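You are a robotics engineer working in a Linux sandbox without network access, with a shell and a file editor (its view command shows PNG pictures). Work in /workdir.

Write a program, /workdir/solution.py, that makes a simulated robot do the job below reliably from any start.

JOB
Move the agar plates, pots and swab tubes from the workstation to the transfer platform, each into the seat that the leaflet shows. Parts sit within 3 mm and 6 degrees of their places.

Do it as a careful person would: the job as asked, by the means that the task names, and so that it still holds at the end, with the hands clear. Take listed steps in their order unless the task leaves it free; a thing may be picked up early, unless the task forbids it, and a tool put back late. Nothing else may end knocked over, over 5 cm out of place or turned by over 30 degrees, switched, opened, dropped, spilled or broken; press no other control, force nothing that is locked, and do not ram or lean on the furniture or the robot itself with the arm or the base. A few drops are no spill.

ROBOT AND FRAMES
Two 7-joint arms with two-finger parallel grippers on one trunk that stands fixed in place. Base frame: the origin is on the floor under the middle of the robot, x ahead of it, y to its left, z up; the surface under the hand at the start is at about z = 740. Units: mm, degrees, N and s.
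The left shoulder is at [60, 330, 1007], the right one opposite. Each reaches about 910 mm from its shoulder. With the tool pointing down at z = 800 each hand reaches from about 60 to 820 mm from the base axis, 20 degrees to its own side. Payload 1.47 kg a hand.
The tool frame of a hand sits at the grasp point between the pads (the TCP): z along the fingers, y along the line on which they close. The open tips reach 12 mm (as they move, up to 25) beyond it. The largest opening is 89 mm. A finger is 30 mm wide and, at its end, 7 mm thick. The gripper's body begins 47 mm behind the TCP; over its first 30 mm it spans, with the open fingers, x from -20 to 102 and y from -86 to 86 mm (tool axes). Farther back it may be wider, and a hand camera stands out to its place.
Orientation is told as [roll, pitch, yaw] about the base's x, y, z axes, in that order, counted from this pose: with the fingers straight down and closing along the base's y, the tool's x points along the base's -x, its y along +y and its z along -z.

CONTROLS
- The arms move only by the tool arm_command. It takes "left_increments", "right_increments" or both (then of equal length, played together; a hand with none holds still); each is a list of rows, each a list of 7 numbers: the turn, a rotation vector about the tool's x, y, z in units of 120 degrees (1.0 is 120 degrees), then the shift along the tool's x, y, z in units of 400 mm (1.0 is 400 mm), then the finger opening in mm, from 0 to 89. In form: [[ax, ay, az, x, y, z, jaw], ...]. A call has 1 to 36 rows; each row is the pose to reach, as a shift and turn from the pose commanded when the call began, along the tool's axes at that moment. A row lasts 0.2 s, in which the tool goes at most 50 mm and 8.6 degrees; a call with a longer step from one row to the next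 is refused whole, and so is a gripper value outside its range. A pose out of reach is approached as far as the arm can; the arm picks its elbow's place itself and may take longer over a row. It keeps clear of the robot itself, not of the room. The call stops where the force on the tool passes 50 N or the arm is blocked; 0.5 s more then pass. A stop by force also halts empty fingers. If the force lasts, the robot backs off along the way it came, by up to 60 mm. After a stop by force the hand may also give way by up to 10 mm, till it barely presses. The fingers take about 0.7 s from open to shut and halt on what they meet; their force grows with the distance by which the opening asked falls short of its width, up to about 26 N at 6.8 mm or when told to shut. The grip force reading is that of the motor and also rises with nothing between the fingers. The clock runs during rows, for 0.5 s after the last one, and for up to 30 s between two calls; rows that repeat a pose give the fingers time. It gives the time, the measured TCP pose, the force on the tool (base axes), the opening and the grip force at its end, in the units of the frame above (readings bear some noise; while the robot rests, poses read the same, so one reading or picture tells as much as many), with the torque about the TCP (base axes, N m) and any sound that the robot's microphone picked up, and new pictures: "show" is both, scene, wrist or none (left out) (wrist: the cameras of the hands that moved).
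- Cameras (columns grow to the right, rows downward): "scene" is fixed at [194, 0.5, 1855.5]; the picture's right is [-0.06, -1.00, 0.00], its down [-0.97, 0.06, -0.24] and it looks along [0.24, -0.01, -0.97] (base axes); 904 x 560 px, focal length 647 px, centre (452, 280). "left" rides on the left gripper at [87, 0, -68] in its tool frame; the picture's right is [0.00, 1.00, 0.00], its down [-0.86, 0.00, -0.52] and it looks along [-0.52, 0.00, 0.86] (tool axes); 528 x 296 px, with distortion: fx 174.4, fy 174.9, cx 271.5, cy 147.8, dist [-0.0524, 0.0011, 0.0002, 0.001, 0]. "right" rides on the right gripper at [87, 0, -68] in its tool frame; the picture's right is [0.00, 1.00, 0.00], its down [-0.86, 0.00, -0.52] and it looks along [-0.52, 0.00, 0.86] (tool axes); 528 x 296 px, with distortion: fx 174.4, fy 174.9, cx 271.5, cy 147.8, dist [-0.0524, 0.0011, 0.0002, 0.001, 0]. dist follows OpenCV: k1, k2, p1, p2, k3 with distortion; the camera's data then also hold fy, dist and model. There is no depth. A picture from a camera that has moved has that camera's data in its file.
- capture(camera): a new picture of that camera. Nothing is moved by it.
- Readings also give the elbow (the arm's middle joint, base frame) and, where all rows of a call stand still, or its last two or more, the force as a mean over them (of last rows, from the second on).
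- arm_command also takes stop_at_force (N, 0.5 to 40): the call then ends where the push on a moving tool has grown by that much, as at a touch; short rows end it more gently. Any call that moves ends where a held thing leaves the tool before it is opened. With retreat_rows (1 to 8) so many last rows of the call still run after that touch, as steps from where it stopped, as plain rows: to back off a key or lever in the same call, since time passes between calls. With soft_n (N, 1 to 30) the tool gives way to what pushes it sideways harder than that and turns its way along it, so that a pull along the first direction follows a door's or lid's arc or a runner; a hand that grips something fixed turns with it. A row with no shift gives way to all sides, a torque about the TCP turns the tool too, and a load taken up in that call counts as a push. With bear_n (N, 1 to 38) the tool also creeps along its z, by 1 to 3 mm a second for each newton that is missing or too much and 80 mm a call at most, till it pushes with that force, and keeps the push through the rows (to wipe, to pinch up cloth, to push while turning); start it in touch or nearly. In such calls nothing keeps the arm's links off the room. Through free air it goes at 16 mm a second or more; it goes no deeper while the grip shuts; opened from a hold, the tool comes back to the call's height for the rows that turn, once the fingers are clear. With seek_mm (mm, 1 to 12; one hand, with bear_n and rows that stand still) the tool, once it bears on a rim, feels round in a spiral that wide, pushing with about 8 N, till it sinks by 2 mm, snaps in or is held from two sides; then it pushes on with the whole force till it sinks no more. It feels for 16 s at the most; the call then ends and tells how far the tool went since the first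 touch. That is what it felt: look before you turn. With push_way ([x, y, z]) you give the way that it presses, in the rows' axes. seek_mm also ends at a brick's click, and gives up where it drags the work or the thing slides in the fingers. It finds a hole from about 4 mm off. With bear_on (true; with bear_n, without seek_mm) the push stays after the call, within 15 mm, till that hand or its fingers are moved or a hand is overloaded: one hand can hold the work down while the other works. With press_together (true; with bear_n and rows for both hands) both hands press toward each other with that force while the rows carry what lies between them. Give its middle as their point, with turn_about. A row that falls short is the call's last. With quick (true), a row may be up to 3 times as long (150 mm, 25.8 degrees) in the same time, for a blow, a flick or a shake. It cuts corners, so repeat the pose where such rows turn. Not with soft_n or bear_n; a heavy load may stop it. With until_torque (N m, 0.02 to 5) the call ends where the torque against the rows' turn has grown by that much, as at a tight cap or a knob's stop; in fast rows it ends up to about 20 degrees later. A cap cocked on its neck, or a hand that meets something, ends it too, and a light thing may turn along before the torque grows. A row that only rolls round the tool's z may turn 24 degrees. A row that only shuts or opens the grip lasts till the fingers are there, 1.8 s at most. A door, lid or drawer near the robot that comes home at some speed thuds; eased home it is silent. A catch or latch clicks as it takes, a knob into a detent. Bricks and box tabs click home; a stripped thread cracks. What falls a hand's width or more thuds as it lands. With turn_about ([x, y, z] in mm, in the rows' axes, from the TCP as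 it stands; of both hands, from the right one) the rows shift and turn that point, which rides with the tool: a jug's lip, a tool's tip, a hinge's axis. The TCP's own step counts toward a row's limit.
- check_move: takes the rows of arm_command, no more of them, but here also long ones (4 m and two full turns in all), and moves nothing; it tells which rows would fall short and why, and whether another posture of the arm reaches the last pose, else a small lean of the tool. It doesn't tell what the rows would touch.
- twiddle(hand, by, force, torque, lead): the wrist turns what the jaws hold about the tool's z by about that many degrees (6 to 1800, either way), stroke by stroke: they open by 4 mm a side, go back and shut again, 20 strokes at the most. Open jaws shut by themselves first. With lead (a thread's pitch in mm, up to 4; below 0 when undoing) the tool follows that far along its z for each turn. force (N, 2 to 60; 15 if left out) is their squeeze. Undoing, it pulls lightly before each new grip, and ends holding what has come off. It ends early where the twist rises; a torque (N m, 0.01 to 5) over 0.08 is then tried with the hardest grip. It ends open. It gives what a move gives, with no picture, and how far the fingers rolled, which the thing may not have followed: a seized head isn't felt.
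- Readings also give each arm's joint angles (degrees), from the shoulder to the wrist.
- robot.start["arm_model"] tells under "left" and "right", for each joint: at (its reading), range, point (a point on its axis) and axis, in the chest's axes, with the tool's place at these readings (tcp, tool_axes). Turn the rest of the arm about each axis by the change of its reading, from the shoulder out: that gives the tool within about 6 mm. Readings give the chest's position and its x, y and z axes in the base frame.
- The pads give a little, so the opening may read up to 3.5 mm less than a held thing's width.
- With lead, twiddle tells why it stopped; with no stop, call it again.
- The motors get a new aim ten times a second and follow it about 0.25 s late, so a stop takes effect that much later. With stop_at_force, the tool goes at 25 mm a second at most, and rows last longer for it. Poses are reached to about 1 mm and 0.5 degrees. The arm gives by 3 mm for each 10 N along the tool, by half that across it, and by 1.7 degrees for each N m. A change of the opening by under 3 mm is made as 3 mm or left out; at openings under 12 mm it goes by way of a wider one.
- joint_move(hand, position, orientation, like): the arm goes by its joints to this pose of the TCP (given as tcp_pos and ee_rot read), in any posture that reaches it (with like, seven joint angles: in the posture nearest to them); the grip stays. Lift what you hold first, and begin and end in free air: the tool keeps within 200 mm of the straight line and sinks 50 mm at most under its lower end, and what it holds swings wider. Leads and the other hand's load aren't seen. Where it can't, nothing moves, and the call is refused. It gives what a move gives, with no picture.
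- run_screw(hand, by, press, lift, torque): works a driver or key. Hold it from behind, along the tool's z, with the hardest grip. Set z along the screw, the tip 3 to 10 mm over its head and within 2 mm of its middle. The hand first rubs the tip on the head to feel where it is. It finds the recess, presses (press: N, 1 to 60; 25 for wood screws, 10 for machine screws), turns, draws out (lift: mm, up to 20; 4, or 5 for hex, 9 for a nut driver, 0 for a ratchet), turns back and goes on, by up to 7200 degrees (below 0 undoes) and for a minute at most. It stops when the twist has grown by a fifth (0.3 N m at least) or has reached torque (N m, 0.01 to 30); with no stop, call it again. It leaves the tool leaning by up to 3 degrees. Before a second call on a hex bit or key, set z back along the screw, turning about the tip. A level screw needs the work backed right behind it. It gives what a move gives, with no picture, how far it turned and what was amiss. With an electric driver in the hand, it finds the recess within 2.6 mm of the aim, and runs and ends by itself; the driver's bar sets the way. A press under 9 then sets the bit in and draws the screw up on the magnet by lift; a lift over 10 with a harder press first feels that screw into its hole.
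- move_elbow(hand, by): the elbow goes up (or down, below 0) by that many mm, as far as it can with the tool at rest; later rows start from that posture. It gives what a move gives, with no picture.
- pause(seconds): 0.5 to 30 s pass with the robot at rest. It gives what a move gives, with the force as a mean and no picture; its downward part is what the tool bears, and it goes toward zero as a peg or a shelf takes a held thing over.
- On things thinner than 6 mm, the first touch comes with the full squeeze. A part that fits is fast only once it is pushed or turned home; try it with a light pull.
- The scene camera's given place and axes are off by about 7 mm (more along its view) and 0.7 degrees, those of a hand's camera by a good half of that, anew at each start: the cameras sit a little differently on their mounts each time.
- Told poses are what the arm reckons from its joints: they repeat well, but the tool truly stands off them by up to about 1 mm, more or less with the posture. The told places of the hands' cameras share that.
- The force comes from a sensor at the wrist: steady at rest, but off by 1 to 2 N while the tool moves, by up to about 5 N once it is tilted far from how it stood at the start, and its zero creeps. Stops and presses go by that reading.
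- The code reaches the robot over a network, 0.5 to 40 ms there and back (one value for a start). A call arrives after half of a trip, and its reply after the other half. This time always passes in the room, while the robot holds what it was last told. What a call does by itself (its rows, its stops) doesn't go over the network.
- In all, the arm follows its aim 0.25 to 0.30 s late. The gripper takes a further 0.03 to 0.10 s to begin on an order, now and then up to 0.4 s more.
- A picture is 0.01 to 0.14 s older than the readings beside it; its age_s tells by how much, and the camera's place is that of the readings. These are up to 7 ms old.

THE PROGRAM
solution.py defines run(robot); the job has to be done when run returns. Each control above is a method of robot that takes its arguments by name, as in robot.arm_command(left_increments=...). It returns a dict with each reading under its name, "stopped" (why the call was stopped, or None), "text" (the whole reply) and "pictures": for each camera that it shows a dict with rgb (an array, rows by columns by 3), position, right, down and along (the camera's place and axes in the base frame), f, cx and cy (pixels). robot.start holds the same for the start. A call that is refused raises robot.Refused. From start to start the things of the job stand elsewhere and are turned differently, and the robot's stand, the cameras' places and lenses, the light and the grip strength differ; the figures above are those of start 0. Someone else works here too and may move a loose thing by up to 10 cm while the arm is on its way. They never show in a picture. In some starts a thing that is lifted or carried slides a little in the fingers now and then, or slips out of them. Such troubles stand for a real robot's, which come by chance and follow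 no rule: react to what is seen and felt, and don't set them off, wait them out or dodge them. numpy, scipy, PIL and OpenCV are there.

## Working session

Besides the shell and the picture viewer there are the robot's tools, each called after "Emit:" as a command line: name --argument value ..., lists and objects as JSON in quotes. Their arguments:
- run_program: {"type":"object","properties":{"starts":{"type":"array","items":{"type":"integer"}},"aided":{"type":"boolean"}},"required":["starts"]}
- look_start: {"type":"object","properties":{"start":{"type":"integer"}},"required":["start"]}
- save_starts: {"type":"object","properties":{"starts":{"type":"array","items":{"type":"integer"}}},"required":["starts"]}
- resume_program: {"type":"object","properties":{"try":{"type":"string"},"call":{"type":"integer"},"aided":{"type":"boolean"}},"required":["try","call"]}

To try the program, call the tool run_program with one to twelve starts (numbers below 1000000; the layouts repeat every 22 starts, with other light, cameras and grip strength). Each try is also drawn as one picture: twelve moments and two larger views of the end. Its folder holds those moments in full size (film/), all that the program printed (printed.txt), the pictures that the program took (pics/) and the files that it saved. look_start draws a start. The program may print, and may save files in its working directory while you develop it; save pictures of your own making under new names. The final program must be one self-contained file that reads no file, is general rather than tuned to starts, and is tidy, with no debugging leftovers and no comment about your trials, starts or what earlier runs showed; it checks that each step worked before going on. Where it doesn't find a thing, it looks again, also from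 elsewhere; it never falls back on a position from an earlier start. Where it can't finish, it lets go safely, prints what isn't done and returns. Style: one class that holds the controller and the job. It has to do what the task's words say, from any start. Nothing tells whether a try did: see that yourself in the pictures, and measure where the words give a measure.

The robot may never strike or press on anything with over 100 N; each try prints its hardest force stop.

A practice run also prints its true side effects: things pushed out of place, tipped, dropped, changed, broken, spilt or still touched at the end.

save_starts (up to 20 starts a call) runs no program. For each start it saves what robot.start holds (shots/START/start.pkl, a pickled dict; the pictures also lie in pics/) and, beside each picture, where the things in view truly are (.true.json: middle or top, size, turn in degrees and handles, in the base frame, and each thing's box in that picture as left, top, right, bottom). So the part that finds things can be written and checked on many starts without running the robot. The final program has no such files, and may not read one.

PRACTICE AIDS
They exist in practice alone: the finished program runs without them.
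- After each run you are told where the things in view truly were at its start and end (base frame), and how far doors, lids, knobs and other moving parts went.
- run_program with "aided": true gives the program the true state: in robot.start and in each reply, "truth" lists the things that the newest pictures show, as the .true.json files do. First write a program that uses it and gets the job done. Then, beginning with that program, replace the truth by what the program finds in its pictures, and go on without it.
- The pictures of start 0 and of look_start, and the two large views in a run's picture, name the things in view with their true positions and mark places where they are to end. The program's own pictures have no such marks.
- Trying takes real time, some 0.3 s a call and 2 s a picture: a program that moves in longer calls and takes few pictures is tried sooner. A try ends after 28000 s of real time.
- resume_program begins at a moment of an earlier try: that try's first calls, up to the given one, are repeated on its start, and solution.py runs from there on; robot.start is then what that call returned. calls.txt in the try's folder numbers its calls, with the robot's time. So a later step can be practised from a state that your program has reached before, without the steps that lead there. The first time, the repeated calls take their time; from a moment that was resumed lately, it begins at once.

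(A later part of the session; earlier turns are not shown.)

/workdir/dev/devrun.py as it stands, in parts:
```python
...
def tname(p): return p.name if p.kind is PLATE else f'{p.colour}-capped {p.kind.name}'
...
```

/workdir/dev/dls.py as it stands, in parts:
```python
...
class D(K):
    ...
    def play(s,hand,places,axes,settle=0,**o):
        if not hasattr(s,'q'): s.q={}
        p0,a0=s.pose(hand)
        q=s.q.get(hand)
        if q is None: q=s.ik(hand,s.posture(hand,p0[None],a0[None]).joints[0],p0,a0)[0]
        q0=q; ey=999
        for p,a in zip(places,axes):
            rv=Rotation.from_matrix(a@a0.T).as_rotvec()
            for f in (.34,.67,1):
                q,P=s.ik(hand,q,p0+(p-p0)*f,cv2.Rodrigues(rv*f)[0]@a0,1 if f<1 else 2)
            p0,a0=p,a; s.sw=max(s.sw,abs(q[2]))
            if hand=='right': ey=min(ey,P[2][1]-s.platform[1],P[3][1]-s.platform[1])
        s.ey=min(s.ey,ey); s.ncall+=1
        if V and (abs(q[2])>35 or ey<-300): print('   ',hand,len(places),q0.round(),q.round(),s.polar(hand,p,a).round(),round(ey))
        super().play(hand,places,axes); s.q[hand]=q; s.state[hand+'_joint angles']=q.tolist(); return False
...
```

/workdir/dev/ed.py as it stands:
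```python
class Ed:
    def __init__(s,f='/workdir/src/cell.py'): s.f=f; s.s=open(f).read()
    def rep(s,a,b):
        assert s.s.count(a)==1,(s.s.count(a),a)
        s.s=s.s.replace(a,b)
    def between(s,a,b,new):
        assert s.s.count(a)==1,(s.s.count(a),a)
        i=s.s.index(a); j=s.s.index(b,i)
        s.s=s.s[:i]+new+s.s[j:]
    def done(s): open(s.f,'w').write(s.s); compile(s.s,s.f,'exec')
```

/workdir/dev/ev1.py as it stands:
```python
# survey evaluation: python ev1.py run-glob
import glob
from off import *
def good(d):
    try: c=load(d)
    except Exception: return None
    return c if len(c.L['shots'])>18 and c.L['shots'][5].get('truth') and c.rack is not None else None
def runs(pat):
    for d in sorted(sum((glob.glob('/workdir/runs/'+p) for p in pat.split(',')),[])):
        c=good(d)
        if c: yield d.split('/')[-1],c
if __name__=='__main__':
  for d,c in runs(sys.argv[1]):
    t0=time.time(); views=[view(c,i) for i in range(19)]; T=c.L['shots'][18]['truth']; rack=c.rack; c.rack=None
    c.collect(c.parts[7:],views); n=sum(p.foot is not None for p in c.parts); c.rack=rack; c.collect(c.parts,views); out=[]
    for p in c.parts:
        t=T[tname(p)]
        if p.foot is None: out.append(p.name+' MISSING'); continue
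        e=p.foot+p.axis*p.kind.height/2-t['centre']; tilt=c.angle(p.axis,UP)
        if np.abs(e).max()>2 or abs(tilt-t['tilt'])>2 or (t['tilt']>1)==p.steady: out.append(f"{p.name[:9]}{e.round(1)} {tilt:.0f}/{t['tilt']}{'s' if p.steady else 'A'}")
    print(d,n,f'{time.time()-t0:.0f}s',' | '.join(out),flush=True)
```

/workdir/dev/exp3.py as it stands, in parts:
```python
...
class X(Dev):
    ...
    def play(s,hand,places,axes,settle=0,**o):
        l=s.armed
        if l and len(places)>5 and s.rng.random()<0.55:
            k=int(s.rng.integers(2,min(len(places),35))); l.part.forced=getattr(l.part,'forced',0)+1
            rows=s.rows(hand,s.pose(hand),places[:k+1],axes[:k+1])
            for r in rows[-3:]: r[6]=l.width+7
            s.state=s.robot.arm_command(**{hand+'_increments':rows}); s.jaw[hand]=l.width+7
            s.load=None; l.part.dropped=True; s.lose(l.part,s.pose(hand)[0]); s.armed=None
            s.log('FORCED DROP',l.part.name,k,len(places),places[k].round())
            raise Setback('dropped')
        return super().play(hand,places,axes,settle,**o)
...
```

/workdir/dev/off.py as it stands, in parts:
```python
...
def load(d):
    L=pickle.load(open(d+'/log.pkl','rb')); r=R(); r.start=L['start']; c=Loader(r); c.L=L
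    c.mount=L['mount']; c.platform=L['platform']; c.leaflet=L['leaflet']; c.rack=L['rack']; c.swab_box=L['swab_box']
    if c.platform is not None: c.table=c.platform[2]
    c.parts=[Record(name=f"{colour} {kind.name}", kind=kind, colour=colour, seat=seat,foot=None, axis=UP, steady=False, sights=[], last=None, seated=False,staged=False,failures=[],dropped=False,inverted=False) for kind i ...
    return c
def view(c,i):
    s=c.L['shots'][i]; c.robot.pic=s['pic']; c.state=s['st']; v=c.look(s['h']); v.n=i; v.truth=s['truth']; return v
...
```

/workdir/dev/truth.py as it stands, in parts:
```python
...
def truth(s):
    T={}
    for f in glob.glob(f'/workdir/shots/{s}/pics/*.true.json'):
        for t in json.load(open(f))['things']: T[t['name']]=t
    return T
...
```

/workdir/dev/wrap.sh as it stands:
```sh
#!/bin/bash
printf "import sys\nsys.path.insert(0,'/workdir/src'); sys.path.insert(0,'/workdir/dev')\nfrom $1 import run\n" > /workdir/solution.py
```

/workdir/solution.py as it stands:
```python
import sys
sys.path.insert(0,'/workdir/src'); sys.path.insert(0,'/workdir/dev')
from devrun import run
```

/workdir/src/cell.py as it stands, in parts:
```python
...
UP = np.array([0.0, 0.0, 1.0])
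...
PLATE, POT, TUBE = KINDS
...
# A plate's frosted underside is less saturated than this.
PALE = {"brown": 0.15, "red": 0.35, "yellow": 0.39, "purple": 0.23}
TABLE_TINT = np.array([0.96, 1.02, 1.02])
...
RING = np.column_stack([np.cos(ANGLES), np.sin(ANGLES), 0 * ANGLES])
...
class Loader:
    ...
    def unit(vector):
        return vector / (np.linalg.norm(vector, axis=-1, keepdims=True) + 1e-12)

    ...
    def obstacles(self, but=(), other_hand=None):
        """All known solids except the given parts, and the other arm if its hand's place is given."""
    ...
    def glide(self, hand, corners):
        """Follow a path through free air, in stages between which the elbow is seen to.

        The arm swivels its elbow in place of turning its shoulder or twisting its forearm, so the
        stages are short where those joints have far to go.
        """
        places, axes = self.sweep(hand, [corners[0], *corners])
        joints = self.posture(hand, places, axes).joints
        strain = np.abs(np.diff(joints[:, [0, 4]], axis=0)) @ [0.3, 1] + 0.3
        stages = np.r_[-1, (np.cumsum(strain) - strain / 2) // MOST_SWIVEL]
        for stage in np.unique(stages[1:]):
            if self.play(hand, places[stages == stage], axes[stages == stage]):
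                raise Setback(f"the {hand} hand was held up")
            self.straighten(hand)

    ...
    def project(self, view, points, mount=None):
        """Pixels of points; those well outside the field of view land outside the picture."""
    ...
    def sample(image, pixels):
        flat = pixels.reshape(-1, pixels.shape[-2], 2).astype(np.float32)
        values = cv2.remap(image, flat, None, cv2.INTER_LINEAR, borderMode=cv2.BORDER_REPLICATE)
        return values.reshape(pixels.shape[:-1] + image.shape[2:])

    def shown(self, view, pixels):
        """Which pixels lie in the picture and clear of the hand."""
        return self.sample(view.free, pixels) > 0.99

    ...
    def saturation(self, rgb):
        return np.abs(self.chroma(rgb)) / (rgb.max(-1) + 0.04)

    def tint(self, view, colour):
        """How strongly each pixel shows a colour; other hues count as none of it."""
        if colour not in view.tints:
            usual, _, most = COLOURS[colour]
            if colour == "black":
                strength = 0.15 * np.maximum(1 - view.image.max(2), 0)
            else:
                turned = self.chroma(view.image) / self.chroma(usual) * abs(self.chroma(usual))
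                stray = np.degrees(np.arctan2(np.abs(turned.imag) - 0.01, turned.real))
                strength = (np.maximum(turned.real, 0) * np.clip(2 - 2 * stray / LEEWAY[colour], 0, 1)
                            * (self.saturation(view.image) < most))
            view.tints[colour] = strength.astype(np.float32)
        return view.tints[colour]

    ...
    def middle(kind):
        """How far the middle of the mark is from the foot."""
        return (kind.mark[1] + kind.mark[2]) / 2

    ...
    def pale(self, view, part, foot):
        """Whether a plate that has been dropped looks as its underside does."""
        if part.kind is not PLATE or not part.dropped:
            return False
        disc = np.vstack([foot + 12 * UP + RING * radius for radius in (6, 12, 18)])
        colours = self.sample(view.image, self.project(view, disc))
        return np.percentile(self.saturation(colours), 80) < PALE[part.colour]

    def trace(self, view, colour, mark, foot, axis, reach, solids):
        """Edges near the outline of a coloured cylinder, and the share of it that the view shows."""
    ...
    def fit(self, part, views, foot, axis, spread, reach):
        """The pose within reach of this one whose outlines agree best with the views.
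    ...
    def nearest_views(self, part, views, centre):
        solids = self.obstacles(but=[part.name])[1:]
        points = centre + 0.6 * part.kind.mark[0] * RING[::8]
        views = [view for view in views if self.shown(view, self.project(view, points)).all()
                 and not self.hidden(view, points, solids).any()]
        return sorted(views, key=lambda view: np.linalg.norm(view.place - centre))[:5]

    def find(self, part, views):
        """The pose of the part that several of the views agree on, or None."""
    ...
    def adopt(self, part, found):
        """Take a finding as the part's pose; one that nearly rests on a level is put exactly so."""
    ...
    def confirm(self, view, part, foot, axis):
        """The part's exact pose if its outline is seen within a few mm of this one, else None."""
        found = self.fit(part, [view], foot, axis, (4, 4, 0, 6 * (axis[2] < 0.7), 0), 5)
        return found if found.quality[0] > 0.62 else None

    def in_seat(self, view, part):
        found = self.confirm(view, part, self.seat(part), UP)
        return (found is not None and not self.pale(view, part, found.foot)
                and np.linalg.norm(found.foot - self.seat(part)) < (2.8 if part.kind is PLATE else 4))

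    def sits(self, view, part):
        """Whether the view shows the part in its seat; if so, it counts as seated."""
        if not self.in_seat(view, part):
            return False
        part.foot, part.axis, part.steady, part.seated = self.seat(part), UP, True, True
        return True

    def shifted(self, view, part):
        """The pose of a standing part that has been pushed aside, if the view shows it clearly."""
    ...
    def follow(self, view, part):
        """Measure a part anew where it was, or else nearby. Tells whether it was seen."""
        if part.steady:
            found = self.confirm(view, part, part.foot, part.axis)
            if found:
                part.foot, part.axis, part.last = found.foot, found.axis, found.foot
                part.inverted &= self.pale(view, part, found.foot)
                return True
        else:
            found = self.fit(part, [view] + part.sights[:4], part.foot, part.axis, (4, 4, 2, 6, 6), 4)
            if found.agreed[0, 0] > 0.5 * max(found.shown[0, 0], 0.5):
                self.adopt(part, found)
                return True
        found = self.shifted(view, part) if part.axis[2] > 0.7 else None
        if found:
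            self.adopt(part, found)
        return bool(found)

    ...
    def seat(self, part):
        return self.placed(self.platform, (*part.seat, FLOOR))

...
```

```bash
cd /workdir/dev; sed -i 's/abs(q\[2\])>35/abs(q[2])>28/' dls.py; V=1 python dls.py ../runs/021_start{58,62} ../runs/020_start46; cd ..; for s in 69 70; do grep -E "FORCED|SLIP|INV|SETBACK|SLID|SEEK|PRESS|NOT SIT|OTHER|SEARCHED|STOPPED|REFUSED|FAIL|MISSING|Error|None|False|inspect \['" runs/021_start$s/dev.txt | cut -c1-190; echo; done
```

```text
    right 11 [-12. -50.  -2. 153.  -1.  77. -89.] [-23. -26.  37. 146.  18.  57.   2.] [ 16. 343. 916.   0.   0. 163.] -157
    right 11 [-20. -50.   4. 153.   3.  77. -93.] [-33. -32.  44. 143.  24.  64.  -4.] [ 16. 343. 942.   0.   0. 163.] -128
021_start58  swivel 44 elbow -258 jm 32 calls 210
    right 12 [-15. -50.   0. 153.   0.  77. -90.] [-28. -31.  39. 149.  23.  58.   5.] [ 14. 327. 913.   0.   0. 156.] -148
021_start62  swivel 39 elbow -262 jm 23 calls 188
    right 9 [-15. -50.  -0. 153.  -0.  77. -90.] [-22. -28.  34. 148.  18.  57. -14.] [ 15. 334. 916.   0.   0. 179.] -148
    left 30 [ -8. -50.  -5. 153.  -4.  77.  94.] [  26.   14.  -36.  114.   10.   55. -124.] [  7. 508. 901.   0.   0.  63.] 999
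020_start46  swivel 40 elbow -262 jm 30 calls 221
[89 157s cpu35]    PRESS
[268 435s cpu46]    SEEK
[284 461s cpu47] STOPPED arm_command stopped in row 6 (right hand): the held thing left the tool; the commanded pose is now the measured one
[284 462s cpu47] SLIP black swab tube from [774.  41. 834.] at [ 484. -266.  927.] t 7.3 stopped in row 6
[284 462s cpu47] SETBACK the black swab tube slipped out of the fingers
[299 485s cpu52]   SEARCHED 59 black swab tube: err [ 1.1  0.4 -0.2] tilt 89/89 steady n4 [444.0, -214.0, 747.0]
[303 494s cpu52]   sight 61 black swab tube: MISSING
[303 494s cpu52] SETBACK the black swab tube is not where it was
[321 520s cpu57]   SEARCHED 65 black swab tube: err [ 1.1  0.2 -0.2] tilt 89/89 steady n4 [444.0, -214.0, 747.0]
[325 529s cpu57]   sight 67 black swab tube: MISSING
[325 529s cpu57] SETBACK the black swab tube is not where it was
[343 556s cpu63]   SEARCHED 71 black swab tube: err [ 0.9  0.3 -0.2] tilt 89/89 steady n4 [444.0, -214.0, 747.0]
[347 566s cpu64]   sight 73 black swab tube: MISSING
[347 566s cpu64] SETBACK the black swab tube is not where it was
[365 593s cpu70]   SEARCHED 77 black swab tube: err [ 1.1  0.2 -0.2] tilt 89/89 steady n4 [444.0, -214.0, 747.0]
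[379 620s cpu71]    over rel(tool) [ 1.2 -0.4 -0.8] tilt 90 SLID
[394 640s cpu72] STOPPED arm_command stopped in row 8 (right hand): the held thing left the tool; the commanded pose is now the measured one
[394 642s cpu72] SLIP black swab tube from [402.   5. 772.] at [ 520. -196.  906.] t 6.8 stopped in row 8
[394 642s cpu72] SETBACK the black swab tube slipped out of the fingers
[420 679s cpu77]   SEARCHED 88 black swab tube: err [ 0.2  0.7 -0.2] tilt 89/89 steady n5 [429.0, -2.0, 747.0]
[434 707s cpu78]    over rel(tool) [ 0.2 -0.3 -0.7] tilt 90 SLID
[452 733s cpu79]    over rel(tool) [0.8 0.  2.1] tilt 3 SLID
[454 735s cpu80]    SEEK

[121 207s cpu34] STOPPED arm_command stopped in row 6 (right hand): the held thing left the tool; the commanded pose is now the measured one
[121 209s cpu34] SLIP yellow agar plate from [380. -89. 768.] at [ 479. -177.  847.] t 4.5 stopped in row 6
[121 209s cpu34] SETBACK the yellow agar plate slipped out of the fingers
[139 233s cpu35]   SEARCHED 31 yellow agar plate: err [ 0.3  0.2 -0.2] tilt 0/0 steady n5 [478.0, -178.0, 748.0]
[153 255s cpu37]    SEEK
[196 330s cpu39]    SEEK
[239 400s cpu42] STOPPED arm_command stopped in row 7 (right hand): the held thing left the tool; the commanded pose is now the measured one
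[239 402s cpu42] SLIP brown agar plate from [381. -89. 768.] at [ 503. -139.  867.] t 3.4 stopped in row 7
[239 402s cpu42] SETBACK the brown agar plate slipped out of the fingers
[257 427s cpu44]   SEARCHED 54 brown agar plate: err [ 0.9  0.1 -0.2] tilt 0/0 steady n5 [439.0, -110.0, 748.0]
[267 442s cpu45]    over rel(tool) [-0.3 -0.1  5.2] tilt 0 SLID
[269 444s cpu45]    SEEK
[275 464s cpu45]    SEEK
[281 484s cpu45]    SEEK
[284 502s cpu45]    insert False [-2.  -1.4 12.4] calls 17
[284 502s cpu45] SETBACK the brown agar plate did not go down where it should
[287 505s cpu45]    over rel(tool) [0.4 0.5 5.7] tilt 0 SLID
[299 522s cpu46] STOPPED arm_command stopped in row 6 (right hand): the held thing left the tool; the commanded pose is now the measured one
[299 524s cpu46] SLIP brown agar plate from [381. -90. 768.] at [ 450. -114.  841.] t 3.3 stopped in row 6
[299 524s cpu46] SETBACK the brown agar plate slipped out of the fingers
[318 549s cpu47]   SEARCHED 69 brown agar plate: err [ 0.6  0.7 -0.2] tilt 0/0 steady n5 [454.0, -114.0, 748.0]
[344 589s cpu49] STOPPED arm_command stopped in row 7 (left hand): the held thing left the tool; the commanded pose is now the measured one
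[344 591s cpu49] SLIP blue pot from [777. 301. 816.] at [567. 309. 852.] t 3.0 stopped in row 7
[344 591s cpu49] SETBACK the blue pot slipped out of the fingers
[371 629s cpu52]   SEARCHED 80 blue pot: err [ 0.5 -0.   0.3] tilt 0/0 steady n5 [691.0, 304.0, 775.0]
[471 786s cpu58]    SEEK
```

```bash
cd /workdir/dev; sed -i 's/joints\[:, \[0, 4\]\], axis=0)) @ \[0.3, 1\] + 0.3/joints[:, [0, 4, 6]], axis=0)) @ [0.3, 1, 0.25] + 0.2/' ../src/cell.py; grep -n "strain =" ../src/cell.py; cat t10.py t11.py t6.py; grep -n -A12 "SEARCHED 54" ../runs/021_start70/dev.txt | cut -c1-150;  grep -n -A5 "SEARCHED 59" ../runs/021_start69/dev.txt | cut -c1-150
```

```text
508:        strain = np.abs(np.diff(joints[:, [0, 4, 6]], axis=0)) @ [0.3, 1, 0.25] + 0.2
from ev1 import *
import re
rng=np.random.default_rng(1)
def settruth(c,T):
    for p in c.parts:
        t=T.get(tname(p)); p.sights=[]; p.seated=False
        if t is None or t['tilt']>2: p.foot=None; continue
        p.axis=UP; p.steady=True; p.foot=np.array(t['centre'])-UP*p.kind.height/2; p.foot[2]=float(c.support(p.foot)) if p.kind is not TUBE else p.foot[2]-0.4
        p.seated=np.linalg.norm(p.foot-c.seat(p))<3
for d,c in runs(sys.argv[1]):
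    txt=open(f'/workdir/runs/{d}/dev.txt').read(); out=[]; E=[]; Q=[]
    sights={int(n):name for n,name in re.findall(r'sight (\d+) ([a-z ]+):',txt)}
    if d in('019_start55','019_start57'): sights={n:x for n,x in sights.items() if n<50}
    for n,name in sights.items():
        v=view(c,n); settruth(c,v.truth); p=[q for q in c.parts if q.name==name][0]
        if p.foot is None: continue
        true=p.foot.copy(); a=rng.uniform(0,7); p.foot=true+3*np.array([np.cos(a),np.sin(a),0])
        q=c.fit(p,[v],p.foot,UP,(4,4,0,0,0),5); Q.append(q.quality[0])
        f=c.confirm(v,p,p.foot)
        if f is None: out.append(f'{n} {name[:9]} q{q.quality[0]:.2f} shown{q.shown[0,0]:.2f}')
        else:
            e=(f-true)[:2]; E.append(np.abs(e).max())
            if E[-1]>2: out.append(f'{n} {name[:9]} e{e.round(1)}')
        # pushed aside
        p.foot=true+70*np.array([np.cos(a),np.sin(a),0]); ok=c.follow(v,p)
        if not ok or np.linalg.norm(p.foot-true)>3: out.append(f'{n} {name[:9]} SHIFT {ok} {ok and (p.foot-true).round()}')
        p.foot=true
        if c.follow_others(v,p): out.append(f'{n} OTHERS')
    # seats
    bad=[];cnt=0
    for n,s in enumerate(c.L['shots'][:100]):
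        if n-1 in sights and n not in sights and not s['load']:
            v=view(c,n); settruth(c,v.truth); p=[q for q in c.parts if q.name==sights[n-1]][0]
            if p.seated:
                cnt+=1
                if not c.in_seat(v,p): q=c.fit(p,[v],c.seat(p),UP,(4,4,0,0,0),5); bad.append(f'{n} {p.name[:9]} q{q.quality[0]:.2f} s{q.shown[0,0]:.2f} {(q.foot-c.seat(p)).round(1)}')
            for o in c.parts:
                if not o.seated and c.in_seat(v,o): bad.append(f'{n} FALSE {o.name}')
    print(d,'n',len(E),'mean %.2f'%np.mean(E),'qmin %.2f'%min(Q),' | '.join(out),'|| seats',cnt,bad,flush=True)
from ev1 import *
tiles=[]
for spec in sys.argv[1:]:
    r,n,i=spec.split(':'); c=load('/workdir/runs/'+r); v=view(c,int(n)); p=c.parts[int(i)]; t=v.truth[tname(p)]
    foot=np.array(t['centre'])-UP*p.kind.height/2; ctr=foot+UP*c.middle(p.kind); px=c.project(v,ctr[None]); Z=6 if p.kind is TUBE else 3
    tr=c.trace(v,p.colour,p.kind.mark,foot,UP,2.5,[])
    for im in (np.clip(v.image*150,0,255).astype(np.uint8),np.repeat(np.clip(c.tint(v,p.colour)*500,0,255).astype(np.uint8)[...,None],3,2)):
        im=cv2.resize(im,None,fx=Z,fy=Z,interpolation=cv2.INTER_LINEAR)
        for x,y in ((c.project(v,tr.points)+0.5)*Z).astype(int): cv2.circle(im,(int(x),int(y)),1,(0,255,255),-1)
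        for x,y in ((tr.found+0.5)*Z).astype(int): cv2.circle(im,(int(x),int(y)),1,(255,0,0),-1)
        im=cv2.copyMakeBorder(im,150,150,150,150,cv2.BORDER_CONSTANT); x,y=((px[0]+0.5)*Z+150).astype(int)
        im=im[y-150:y+150,x-150:x+150].copy(); cv2.putText(im,spec[4:],(5,20),0,0.6,(0,255,255),1); tiles.append(im)
while len(tiles)%4: tiles.append(tiles[0]*0)
cv2.imwrite('/workdir/v/m.png',np.vstack([np.hstack(tiles[i:i+4]) for i in range(0,len(tiles),4)])[...,::-1])
from ev1 import *
c=load('/workdir/runs/'+sys.argv[1]); idx=eval(sys.argv[2]); p=c.parts[int(sys.argv[3])]
views=[view(c,i) for i in idx]; T=c.L['shots'][idx[-1]]['truth']; t=T[tname(p)]
ctr=np.array(t['centre'])+UP*(c.middle(p.kind)-p.kind.height/2)*(t['tilt']<45); print(ctr,t['tilt'])
tiles=[]
for v in views:
    px=c.project(v,ctr[None]); size=p.kind.mark[0]*c.scale(v,ctr)
    bl=c.patches(v,p); near=[b for b in bl if np.linalg.norm(b.middle-px[0])<2*size+3]
    print(v.n,'shown',c.shown(v,px)[0],'size %.1f'%size,'nblobs',len(bl),[(round(b.area/size**2,1),round(np.linalg.norm(b.middle-px[0])/size,2)) for b in near])
    if c.shown(v,px)[0]:
        im=np.clip(v.image*150,0,255).astype(np.uint8); im=cv2.resize(im,None,fx=4,fy=4,interpolation=cv2.INTER_LINEAR)
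        for b in bl: cv2.polylines(im,[((b.outline+0.5)*4).astype(np.int32)],True,(255,0,0),1)
        im=cv2.copyMakeBorder(im,150,150,150,150,cv2.BORDER_CONSTANT); x,y=((px[0]+0.5)*4+150).astype(int)
        im=im[y-150:y+150,x-150:x+150].copy(); cv2.putText(im,str(v.n),(5,20),0,0.7,(0,255,255),2); tiles.append(im)
print([s.round() for s in c.spots(p,views)])
while len(tiles)%4: tiles.append(tiles[0]*0)
cv2.imwrite('/workdir/v/m.png',np.vstack([np.hstack(tiles[i:i+4]) for i in range(0,len(tiles),4)])[...,::-1])
84:[257 427s cpu44]   SEARCHED 54 brown agar plate: err [ 0.9  0.1 -0.2] tilt 0/0 steady n5 [439.0, -110.0, 748.0]
85-[257 427s cpu44] PLAN brown agar plate [ 440. -110.  740.] (('right', 0, (12, 57)), 'spin 120 merit 11.0 play 18', 'seat')
86-[259 430s cpu44]   sight 55 brown agar plate: err [ 0.8 -0.5 -0.2] tilt 0/0 steady n5
87-[261 433s cpu45]   sight 56 brown agar plate: err [ 0.7 -0.1 -0.2] tilt 0/0 steady n5
88-[267 442s cpu45]    over rel(tool) [-0.3 -0.1  5.2] tilt 0 SLID
89-[269 444s cpu45]    SEEK
90-[275 464s cpu45]    SEEK
91-[281 484s cpu45]    SEEK
92-[284 502s cpu45]    insert False [-2.  -1.4 12.4] calls 17
93-[284 502s cpu45] SETBACK the brown agar plate did not go down where it should
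94-[287 505s cpu45]    over rel(tool) [0.4 0.5 5.7] tilt 0 SLID
95-[288 507s cpu45]    insert True [0.6 0.3 5.5] calls 1
96-[290 510s cpu46] PLAN brown agar plate [380. -90. 740.] (('right', 0, (12, 57)), 'spin 140 merit 11.0 play 18', 'seat')
102:[299 485s cpu52]   SEARCHED 59 black swab tube: err [ 1.1  0.4 -0.2] tilt 89/89 steady n4 [444.0, -214.0, 747.0]
103-[299 485s cpu52] PLAN black swab tube [ 477. -186.  746.] (('right', 90, (76, 15)), 'spin 41 merit 7.9 play 18', array([418., -72., 747.]))
104-[301 490s cpu52]   sight 60 black swab tube: err [ 1.1  0.9 -0.2] tilt 89/89 steady n4
105-[303 494s cpu52]   sight 61 black swab tube: MISSING
106-[303 494s cpu52] SETBACK the black swab tube is not where it was
107-[310 504s cpu52]    straighten right [ 42. -13. -25. 134.   0.  54. -55.] [ 16. -11.   0. 134.   7.  54. -60.] t 1.2 [1. 1. 0.] 
```

```bash
cd /workdir/dev; cat > t15.py <<'E'
# run:n:partidx[:seat] -> overlay of confirm at the believed pose
from off import *
tiles=[]
for spec in sys.argv[1:]:
    r,n,i,*rest=spec.split(':'); c=load('/workdir/runs/'+r); v=view(c,int(n)); p=c.parts[int(i)]; t=v.truth.get(tname(p)); axis=UP
    if not rest: foot=c.seat(p)
    else:
        f=c.find(p,[view(c,k) for k in range(int(rest[0]),int(rest[1]))]); c.adopt(p,f); foot,axis=p.foot,p.axis
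    q=c.fit(p,[v],foot,axis,(4,4,0,6*(axis[2]<0.7),0),5); print(spec,t and (t['centre'],t['tilt']),'q',q.quality.round(2),'shown',q.shown.round(2).ravel(),(q.foot-foot).round(1),v.tool[0].round(1))
    ctr=foot+axis*c.middle(p.kind); px=c.project(v,ctr[None]); Z=4 if p.kind is TUBE else 1.5
    tr=c.trace(v,p.colour,p.kind.mark,q.foot,q.axis,1,c.obstacles([p.name])[1:])
    for im in (np.clip(v.image*150,0,255).astype(np.uint8),np.repeat(np.clip(c.tint(v,p.colour)*(1500 if p.colour in('brown','black') else 500),0,255).astype(np.uint8)[...,None],3,2)):
        im=cv2.resize(im,None,fx=Z,fy=Z,interpolation=cv2.INTER_LINEAR)
        for x,y in ((c.project(v,tr.points)+0.5)*Z).astype(int): cv2.circle(im,(int(x),int(y)),1,(0,255,255),-1)
        for x,y in ((tr.found+0.5)*Z).astype(int): cv2.circle(im,(int(x),int(y)),1,(255,0,0),-1)
        im=cv2.copyMakeBorder(im,150,150,150,150,cv2.BORDER_CONSTANT); x,y=((px[0]+0.5)*Z+150).astype(int)
        im=im[y-150:y+150,x-150:x+150].copy(); cv2.putText(im,spec[4:],(5,20),0,0.6,(0,255,255),1); tiles.append(im)
while len(tiles)%4: tiles.append(tiles[0]*0)
cv2.imwrite('/workdir/v/m.png',np.vstack([np.hstack(tiles[i:i+4]) for i in range(0,len(tiles),4)])[...,::-1])
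E
python t15.py 021_start70:{57,58,59,60,61,62}:3 021_start69:60:8:53:60 021_start69:61:8:53:60
```

```text
021_start70:57:3 ([556.0, -118.0, 800.0], 0) q [0.98] shown [0.74] [-0.7 -1.   0. ] [ 556.2 -118.   825.6]
021_start70:58:3 ([557.0, -119.0, 800.0], 1) q [0.89] shown [0.74] [-0.4 -1.7  0. ] [ 556.3 -119.3  825.7]
021_start70:59:3 ([556.0, -117.0, 800.0], 0) q [0.93] shown [0.74] [-0.3 -0.1  0. ] [ 556.5 -116.9  825.7]
021_start70:60:3 ([557.0, -117.0, 800.0], 1) q [0.91] shown [0.68] [0.1 0.3 0. ] [ 556.5 -116.4  825.8]
021_start70:61:3 ([556.0, -118.0, 802.0], 4) q [0.74] shown [0.65] [-0.9  0.8  0. ] [ 555.8 -116.6  827.4]
021_start70:62:3 ([556.0, -118.0, 800.0], 0) q [0.98] shown [0.68] [-0.8 -1.4  0. ] [ 556.  -118.1  825.5]
021_start69:60:8:53:60 ([444.0, -214.0, 747.0], 89) q [0.64 0.72] shown [1. 1.] [-0.1  0.6  0. ] [ 420.3 -235.6  852.4]
021_start69:61:8:53:60 ([444.0, -214.0, 747.0], 89) q [0.58 0.65] shown [1. 1.] [-0.1  1.   0. ] [ 420.1 -235.1  803.1]
```

View /workdir/v/m.png

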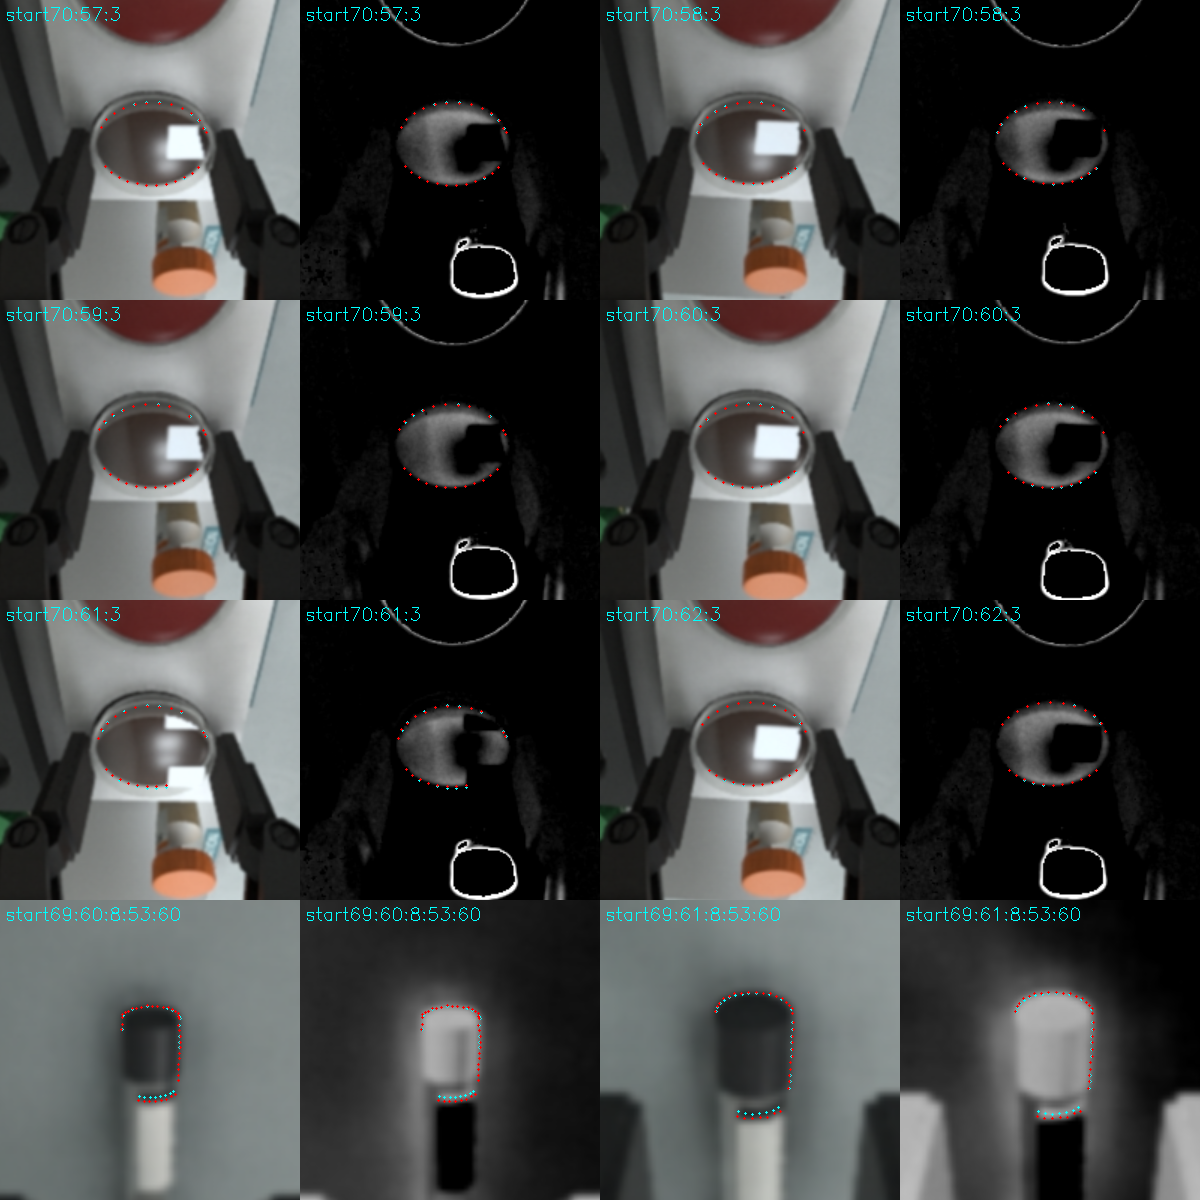

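```bash
cd /workdir/dev; cat > t16.py <<'E'
from off import *
import glob
out=[]
for d in sorted(glob.glob('/workdir/runs/0[12]*')):
    try: c=load(d)
    except Exception as e: continue
    if not c.mount['left'].any(): continue
    S=c.L['shots']
    for n,s in enumerate(S[:130]):
        if not s.get('truth'): continue
        v=None
        for p in c.parts[:4]:
            t=s['truth'].get(p.name)
            if not t or 8<t['tilt']<172: continue
            if t['tilt']<90 and (n+len(d))%3: continue
            foot=np.array(t['centre'])-8*UP
            if np.linalg.norm(np.array(s['pic']['position'])-foot)>420: continue
            if v is None:
                v=view(c,n)
                for q in c.parts:
                    tq=s['truth'].get(tname(q)); q.foot=None if tq is None or tq['tilt']>10 else np.array(tq['centre'])-UP*q.kind.height/2
            if not c.nearest_views(p,[v],foot+11*UP): continue
            disc=np.vstack([foot+12*UP+RING*r for r in (6,12,18)])
            col=c.sample(v.image,c.project(v,disc))
            sat=c.saturation(col)
            out.append((d[-11:],n,p.colour,t['tilt']>90,np.percentile(sat,80),np.percentile(sat,95),np.median(col.max(1)),np.linalg.norm(v.place-foot),-c.unit(foot-v.place)[2]))
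pickle.dump(out,open('pale.pkl','wb'))
for colr in PLATE.colours:
    for inv in (False,True):
        A=np.array([o[4:7] for o in out if o[2]==colr and o[3]==inv])
        if len(A): print(colr,inv,len(A),'p80',np.percentile(A[:,0],[0,2,10,50,90,98,100]).round(2),'p95',np.percentile(A[:,1],[0,2,10,50,90,98,100]).round(2),'val',np.percentile(A[:,2],[2,50,98]).round(2),len({o[0] for o in out if o[2]==colr and o[3]==inv}))
E
python t16.py
```

```text
brown False 362 p80 [0.03 0.08 0.14 0.22 0.27 0.3  0.41] p95 [0.08 0.11 0.18 0.25 0.29 0.32 0.43] val [0.39 0.55 1.24] 44
brown True 25 p80 [0.04 0.05 0.05 0.07 0.08 0.08 0.09] p95 [0.05 0.05 0.06 0.07 0.08 0.09 0.09] val [0.57 0.67 0.73] 3
red False 306 p80 [0.05 0.26 0.41 0.52 0.58 0.61 0.63] p95 [0.07 0.29 0.45 0.54 0.6  0.62 0.65] val [0.51 0.68 1.18] 44
red True 8 p80 [0.09 0.1  0.15 0.19 0.22 0.23 0.23] p95 [0.09 0.1  0.15 0.2  0.23 0.23 0.23] val [0.6  0.65 1.63] 1
yellow False 291 p80 [0.03 0.39 0.45 0.5  0.53 0.54 0.55] p95 [0.03 0.41 0.46 0.51 0.54 0.55 0.56] val [0.77 1.06 1.35] 43
yellow True 6 p80 [0.25 0.25 0.26 0.3  0.35 0.35 0.35] p95 [0.26 0.26 0.27 0.31 0.35 0.35 0.35] val [0.83 1.   1.14] 2
purple False 252 p80 [0.06 0.15 0.23 0.3  0.34 0.35 0.36] p95 [0.08 0.16 0.24 0.31 0.35 0.36 0.36] val [0.51 0.73 0.96] 42
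purple True 139 p80 [0.07 0.08 0.08 0.08 0.15 0.16 0.17] p95 [0.07 0.08 0.08 0.09 0.15 0.16 0.17] val [0.59 0.72 0.92] 3
```

```bash
cd /workdir/dev; cat ev1.py; python - <<'E'
from ed import Ed
e=Ed()
e.rep('PALE = {"brown": 0.15, "red": 0.35, "yellow": 0.39, "purple": 0.23}','PALE = {"brown": 0.125, "red": 0.34, "yellow": 0.4, "purple": 0.22}')
e.rep("np.percentile(self.saturation(colours), 80) < PALE","np.percentile(self.saturation(colours), 90) < PALE")
e.rep('''        return (found is not None and not self.pale(view, part, found.foot)
                and np.linalg.norm(found.foot - self.seat(part)) < (2.8 if part.kind is PLATE else 4))
''','''        limit = 2.8 if part.kind is PLATE else 4
        return found is not None and np.linalg.norm(found.foot - self.seat(part)) < limit
''')
e.rep('''        if not self.in_seat(view, part):
            return False
''','''        if not self.in_seat(view, part) or self.pale(view, part, self.seat(part)):
            return False
''')
e.rep('''        if part.steady:
            found = self.confirm(view, part, part.foot, part.axis)
            if found:
                part.foot, part.axis, part.last = found.foot, found.axis, found.foot
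                part.inverted &= self.pale(view, part, found.foot)
                return True
        else:
            found = self.fit(part, [view] + part.sights[:4], part.foot, part.axis, (4, 4, 2, 6, 6), 4)
            if found.agreed[0, 0] > 0.5 * max(found.shown[0, 0], 0.5):
                self.adopt(part, found)
                return True
        found = self.shifted(view, part) if part.axis[2] > 0.7 else None
        if found:
''','''        found = self.confirm(view, part, part.foot, part.axis) if part.steady else None
        if found:
            part.foot, part.axis, part.last = found.foot, found.axis, found.foot
            part.inverted &= self.pale(view, part, found.foot)
            return True
        found = self.fit(part, [view] + part.sights[:4], part.foot, part.axis, (4, 4, 2, 6, 6), 4)
        if found.agreed[0, 0] < 0.5 * max(found.shown[0, 0], 0.5):
            found = self.shifted(view, part) if part.axis[2] > 0.7 else None
        if found:
''')
e.done()
E
sed -i 's/f=c.confirm(v,p,p.foot)/f=c.confirm(v,p,p.foot,UP)/; s/e=(f-true)/e=(f.foot-true)/' t10.py
```

```text
# survey evaluation: python ev1.py run-glob
import glob
from off import *
def good(d):
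    try: c=load(d)
    except Exception: return None
    return c if len(c.L['shots'])>18 and c.L['shots'][5].get('truth') and c.rack is not None else None
def runs(pat):
    for d in sorted(sum((glob.glob('/workdir/runs/'+p) for p in pat.split(',')),[])):
        c=good(d)
        if c: yield d.split('/')[-1],c
if __name__=='__main__':
  for d,c in runs(sys.argv[1]):
    t0=time.time(); views=[view(c,i) for i in range(19)]; T=c.L['shots'][18]['truth']; rack=c.rack; c.rack=None
    c.collect(c.parts[7:],views); n=sum(p.foot is not None for p in c.parts); c.rack=rack; c.collect(c.parts,views); out=[]
    for p in c.parts:
        t=T[tname(p)]
        if p.foot is None: out.append(p.name+' MISSING'); continue
        e=p.foot+p.axis*p.kind.height/2-t['centre']; tilt=c.angle(p.axis,UP)
        if np.abs(e).max()>2 or abs(tilt-t['tilt'])>2 or (t['tilt']>1)==p.steady: out.append(f"{p.name[:9]}{e.round(1)} {tilt:.0f}/{t['tilt']}{'s' if p.steady else 'A'}")
    print(d,n,f'{time.time()-t0:.0f}s',' | '.join(out),flush=True)
```

```bash
cd /workdir/dev; cat > t17.py <<'E'
from ev1 import *
import re,cell
class A(Loader):
    par=None
    def tint(s,view,colour):
        if colour=='black' and s.par: return (s.par[0]*np.maximum(s.par[1]-view.image.max(2),0)).astype(np.float32)
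        return super().tint(view,colour)
PARS=[None,(0.25,0.75),(0.3,0.65),(0.2,0.85),(0.3,0.8)]
res={}
for d,c in runs('020*,021*'):
    c.__class__=A; txt=open(f'/workdir/runs/{d}/dev.txt').read(); p=c.parts[8]
    for n,tilt in re.findall(r'sight (\d+) black swab tube: (?:err .* tilt (\d+)/|MISS)',txt):
        n=int(n); v=view(c,n); t=v.truth[tname(p)]
        if t['tilt']<2: foot,axis=np.array(t['centre'])-UP*42.9,UP; key='stand'
        elif t['tilt']>80:
            c.par=None; f=c.find(p,[view(c,k) for k in range(n-7,n+1)])
            if not f: print(d,n,'nofind'); continue
            c.adopt(p,f); foot,axis=p.foot,p.axis; key='lie'
        else: continue
        row=[]
        for c.par in PARS:
            q=c.fit(p,[v],foot+[1.5,-1.5,0],axis,(4,4,0,6*(axis[2]<0.7),0),5); row.append((q.quality[0],np.linalg.norm(q.foot+q.axis*42.5-t['centre'])))
        res.setdefault(key,[]).append(row)
        if key=='lie': print(d,n,np.round(row,2).T.tolist())
for k,v in res.items():
    v=np.array(v); print(k,len(v)); print(np.percentile(v[...,0],[0,10,50],axis=0).round(2)); print(np.percentile(v[...,1],[50,100],axis=0).round(2))
E
python t17.py
```

```text
020_start46 71 [[0.95, 0.95, 0.95, 0.95, 0.95], [0.97, 0.97, 0.96, 0.97, 0.97]]
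020_start46 72 [[0.92, 0.93, 0.93, 0.93, 0.93], [1.12, 1.05, 1.05, 1.09, 1.08]]
021_start69 60 [[0.65, 0.81, 0.83, 0.74, 0.75], [1.51, 1.61, 1.62, 1.59, 1.62]]
021_start69 61 [[0.58, 0.75, 0.85, 0.65, 0.73], [1.65, 1.75, 1.78, 1.74, 1.73]]
021_start69 66 [[0.66, 0.82, 0.81, 0.82, 0.81], [1.5, 1.57, 1.54, 1.54, 1.55]]
021_start69 67 [[0.48, 0.66, 0.8, 0.59, 0.66], [2.15, 2.18, 2.26, 2.19, 2.17]]
021_start69 72 [[0.71, 0.77, 0.77, 0.74, 0.76], [1.4, 1.47, 1.45, 1.45, 1.45]]
021_start69 73 [[0.59, 0.75, 0.76, 0.71, 0.75], [1.53, 1.6, 1.59, 1.61, 1.59]]
021_start69 78 [[0.72, 0.75, 0.75, 0.75, 0.75], [1.57, 1.57, 1.6, 1.56, 1.57]]
021_start69 79 [[0.65, 0.74, 0.75, 0.73, 0.74], [1.25, 1.28, 1.27, 1.31, 1.31]]
021_start69 81 [[0.0, 0.0, 0.0, 0.0, 0.0], [188.88, 188.88, 188.88, 188.88, 188.88]]
021_start69 82 [[0.0, 0.0, 0.0, 0.0, 0.0], [188.8, 188.8, 188.8, 188.8, 188.8]]
021_start69 89 [[0.0, 0.0, 0.0, 0.0, 0.0], [49.78, 49.78, 49.78, 49.78, 49.78]]
021_start69 90 [[0.64, 0.73, 0.76, 0.71, 0.73], [1.75, 1.79, 1.84, 1.78, 1.77]]
021_start69 92 nofind
021_start69 93 nofind
stand 40
[[0.94 0.96 0.96 0.94 0.96]
 [0.96 0.96 0.96 0.96 0.96]
 [0.98 0.98 0.98 0.98 0.98]]
[[0.94 0.94 0.94 0.94 0.94]
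 [1.97 1.97 1.97 1.97 1.97]]
lie 14
[[0.   0.   0.   0.   0.  ]
 [0.   0.   0.   0.   0.  ]
 [0.65 0.75 0.77 0.72 0.74]]
[[  1.55   1.61   1.61   1.6    1.6 ]
 [188.88 188.88 188.88 188.88 188.88]]
```

```bash
cd /workdir/dev; sed -i 's/strength = 0.15 \* np.maximum(1 - view.image.max(2), 0)/strength = 0.3 * np.maximum(0.65 - view.image.max(2), 0)/' ../src/cell.py; grep -n "0.65 - view" ../src/cell.py; (timeout 560 python ev1.py '020*' > /tmp/e1.txt 2>&1 &); timeout 560 python ev1.py '021*'; sleep 10; cat /tmp/e1.txt
```

```text
639:                strength = 0.3 * np.maximum(0.65 - view.image.max(2), 0)
021_start58 3 26s 
021_start62 3 29s green pot[-0.3 -1.  -1. ] 5/7A
021_start65 3 32s yellow ag[-0.2 -0.4 -1.2] 10/7A
021_start66 3 25s 
021_start67 3 28s yellow ag[ 1.5 -0.8 -1.7] 11/8A | red agar [ 0.4  0.1 -0.5] 4/10A
021_start68 3 32s green pot[-0.4 -0.5 -0.6] 86/86s
021_start69 3 28s 
021_start70 3 25s 
021_start71 3 28s 
021_start72 3 26s 
021_start73 3 19s 
021_start74 3 23s 
020_start45 3 29s yellow ag[ 0.7 -0.7 -1.6] 11/8A | red agar [ 0.3  0.7 -1.2] 1/10A
020_start46 3 29s green pot[-1.  -0.5  0. ] 86/86s
020_start48 3 27s red agar [ 0.9  2.3 -0.5] 0/0s | blue pot[0.4 2.9 0. ] 0/0s
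020_start50 3 32s green swa[-3.2  0.7 -0.3] 0/0s | pink swab[-3.6  1.2 -0.3] 0/0s
020_start59 3 21s green pot[2.  1.7 0.4] 0/0s
020_start60 3 25s blue pot[-1.7  2.9 -0.2] 0/0s | orange po[ 0.2  2.4 -0.2] 0/0s | green pot[ 0.1  2.5 -0.2] 0/0s | green swa[-0.7  2.3 -0.2] 0/0s
020_start61 3 27s 
020_start62 3 31s green pot[-0.2 -2.3 -0.5] 2/7A
020_start63 3 22s brown aga[-2.2  0.9 -0.2] 0/0s | blue pot[-3.3  0.3  0.3] 0/0s | orange po[-3.   1.5  0.3] 0/0s | green pot[-1.   4.1  0.3] 0/0s
020_start64 3 34s purple ag[-0.5  0.8 -1.1] 13/10A
```

```bash
cd /workdir; echo '{"p":[0.35,0.55,0.7],"n":1,"invert":[]}' > dev/cfg.json; sed -i 's/len(places)>5 and s.rng.random()<0.55/len(places)>4 and s.rng.random()<0.45/' dev/exp3.py; dev/wrap.sh exp3; sed -i 's/^CAP=900/CAP=1300/' dev/devrun.py
```

```text
(no output)
```

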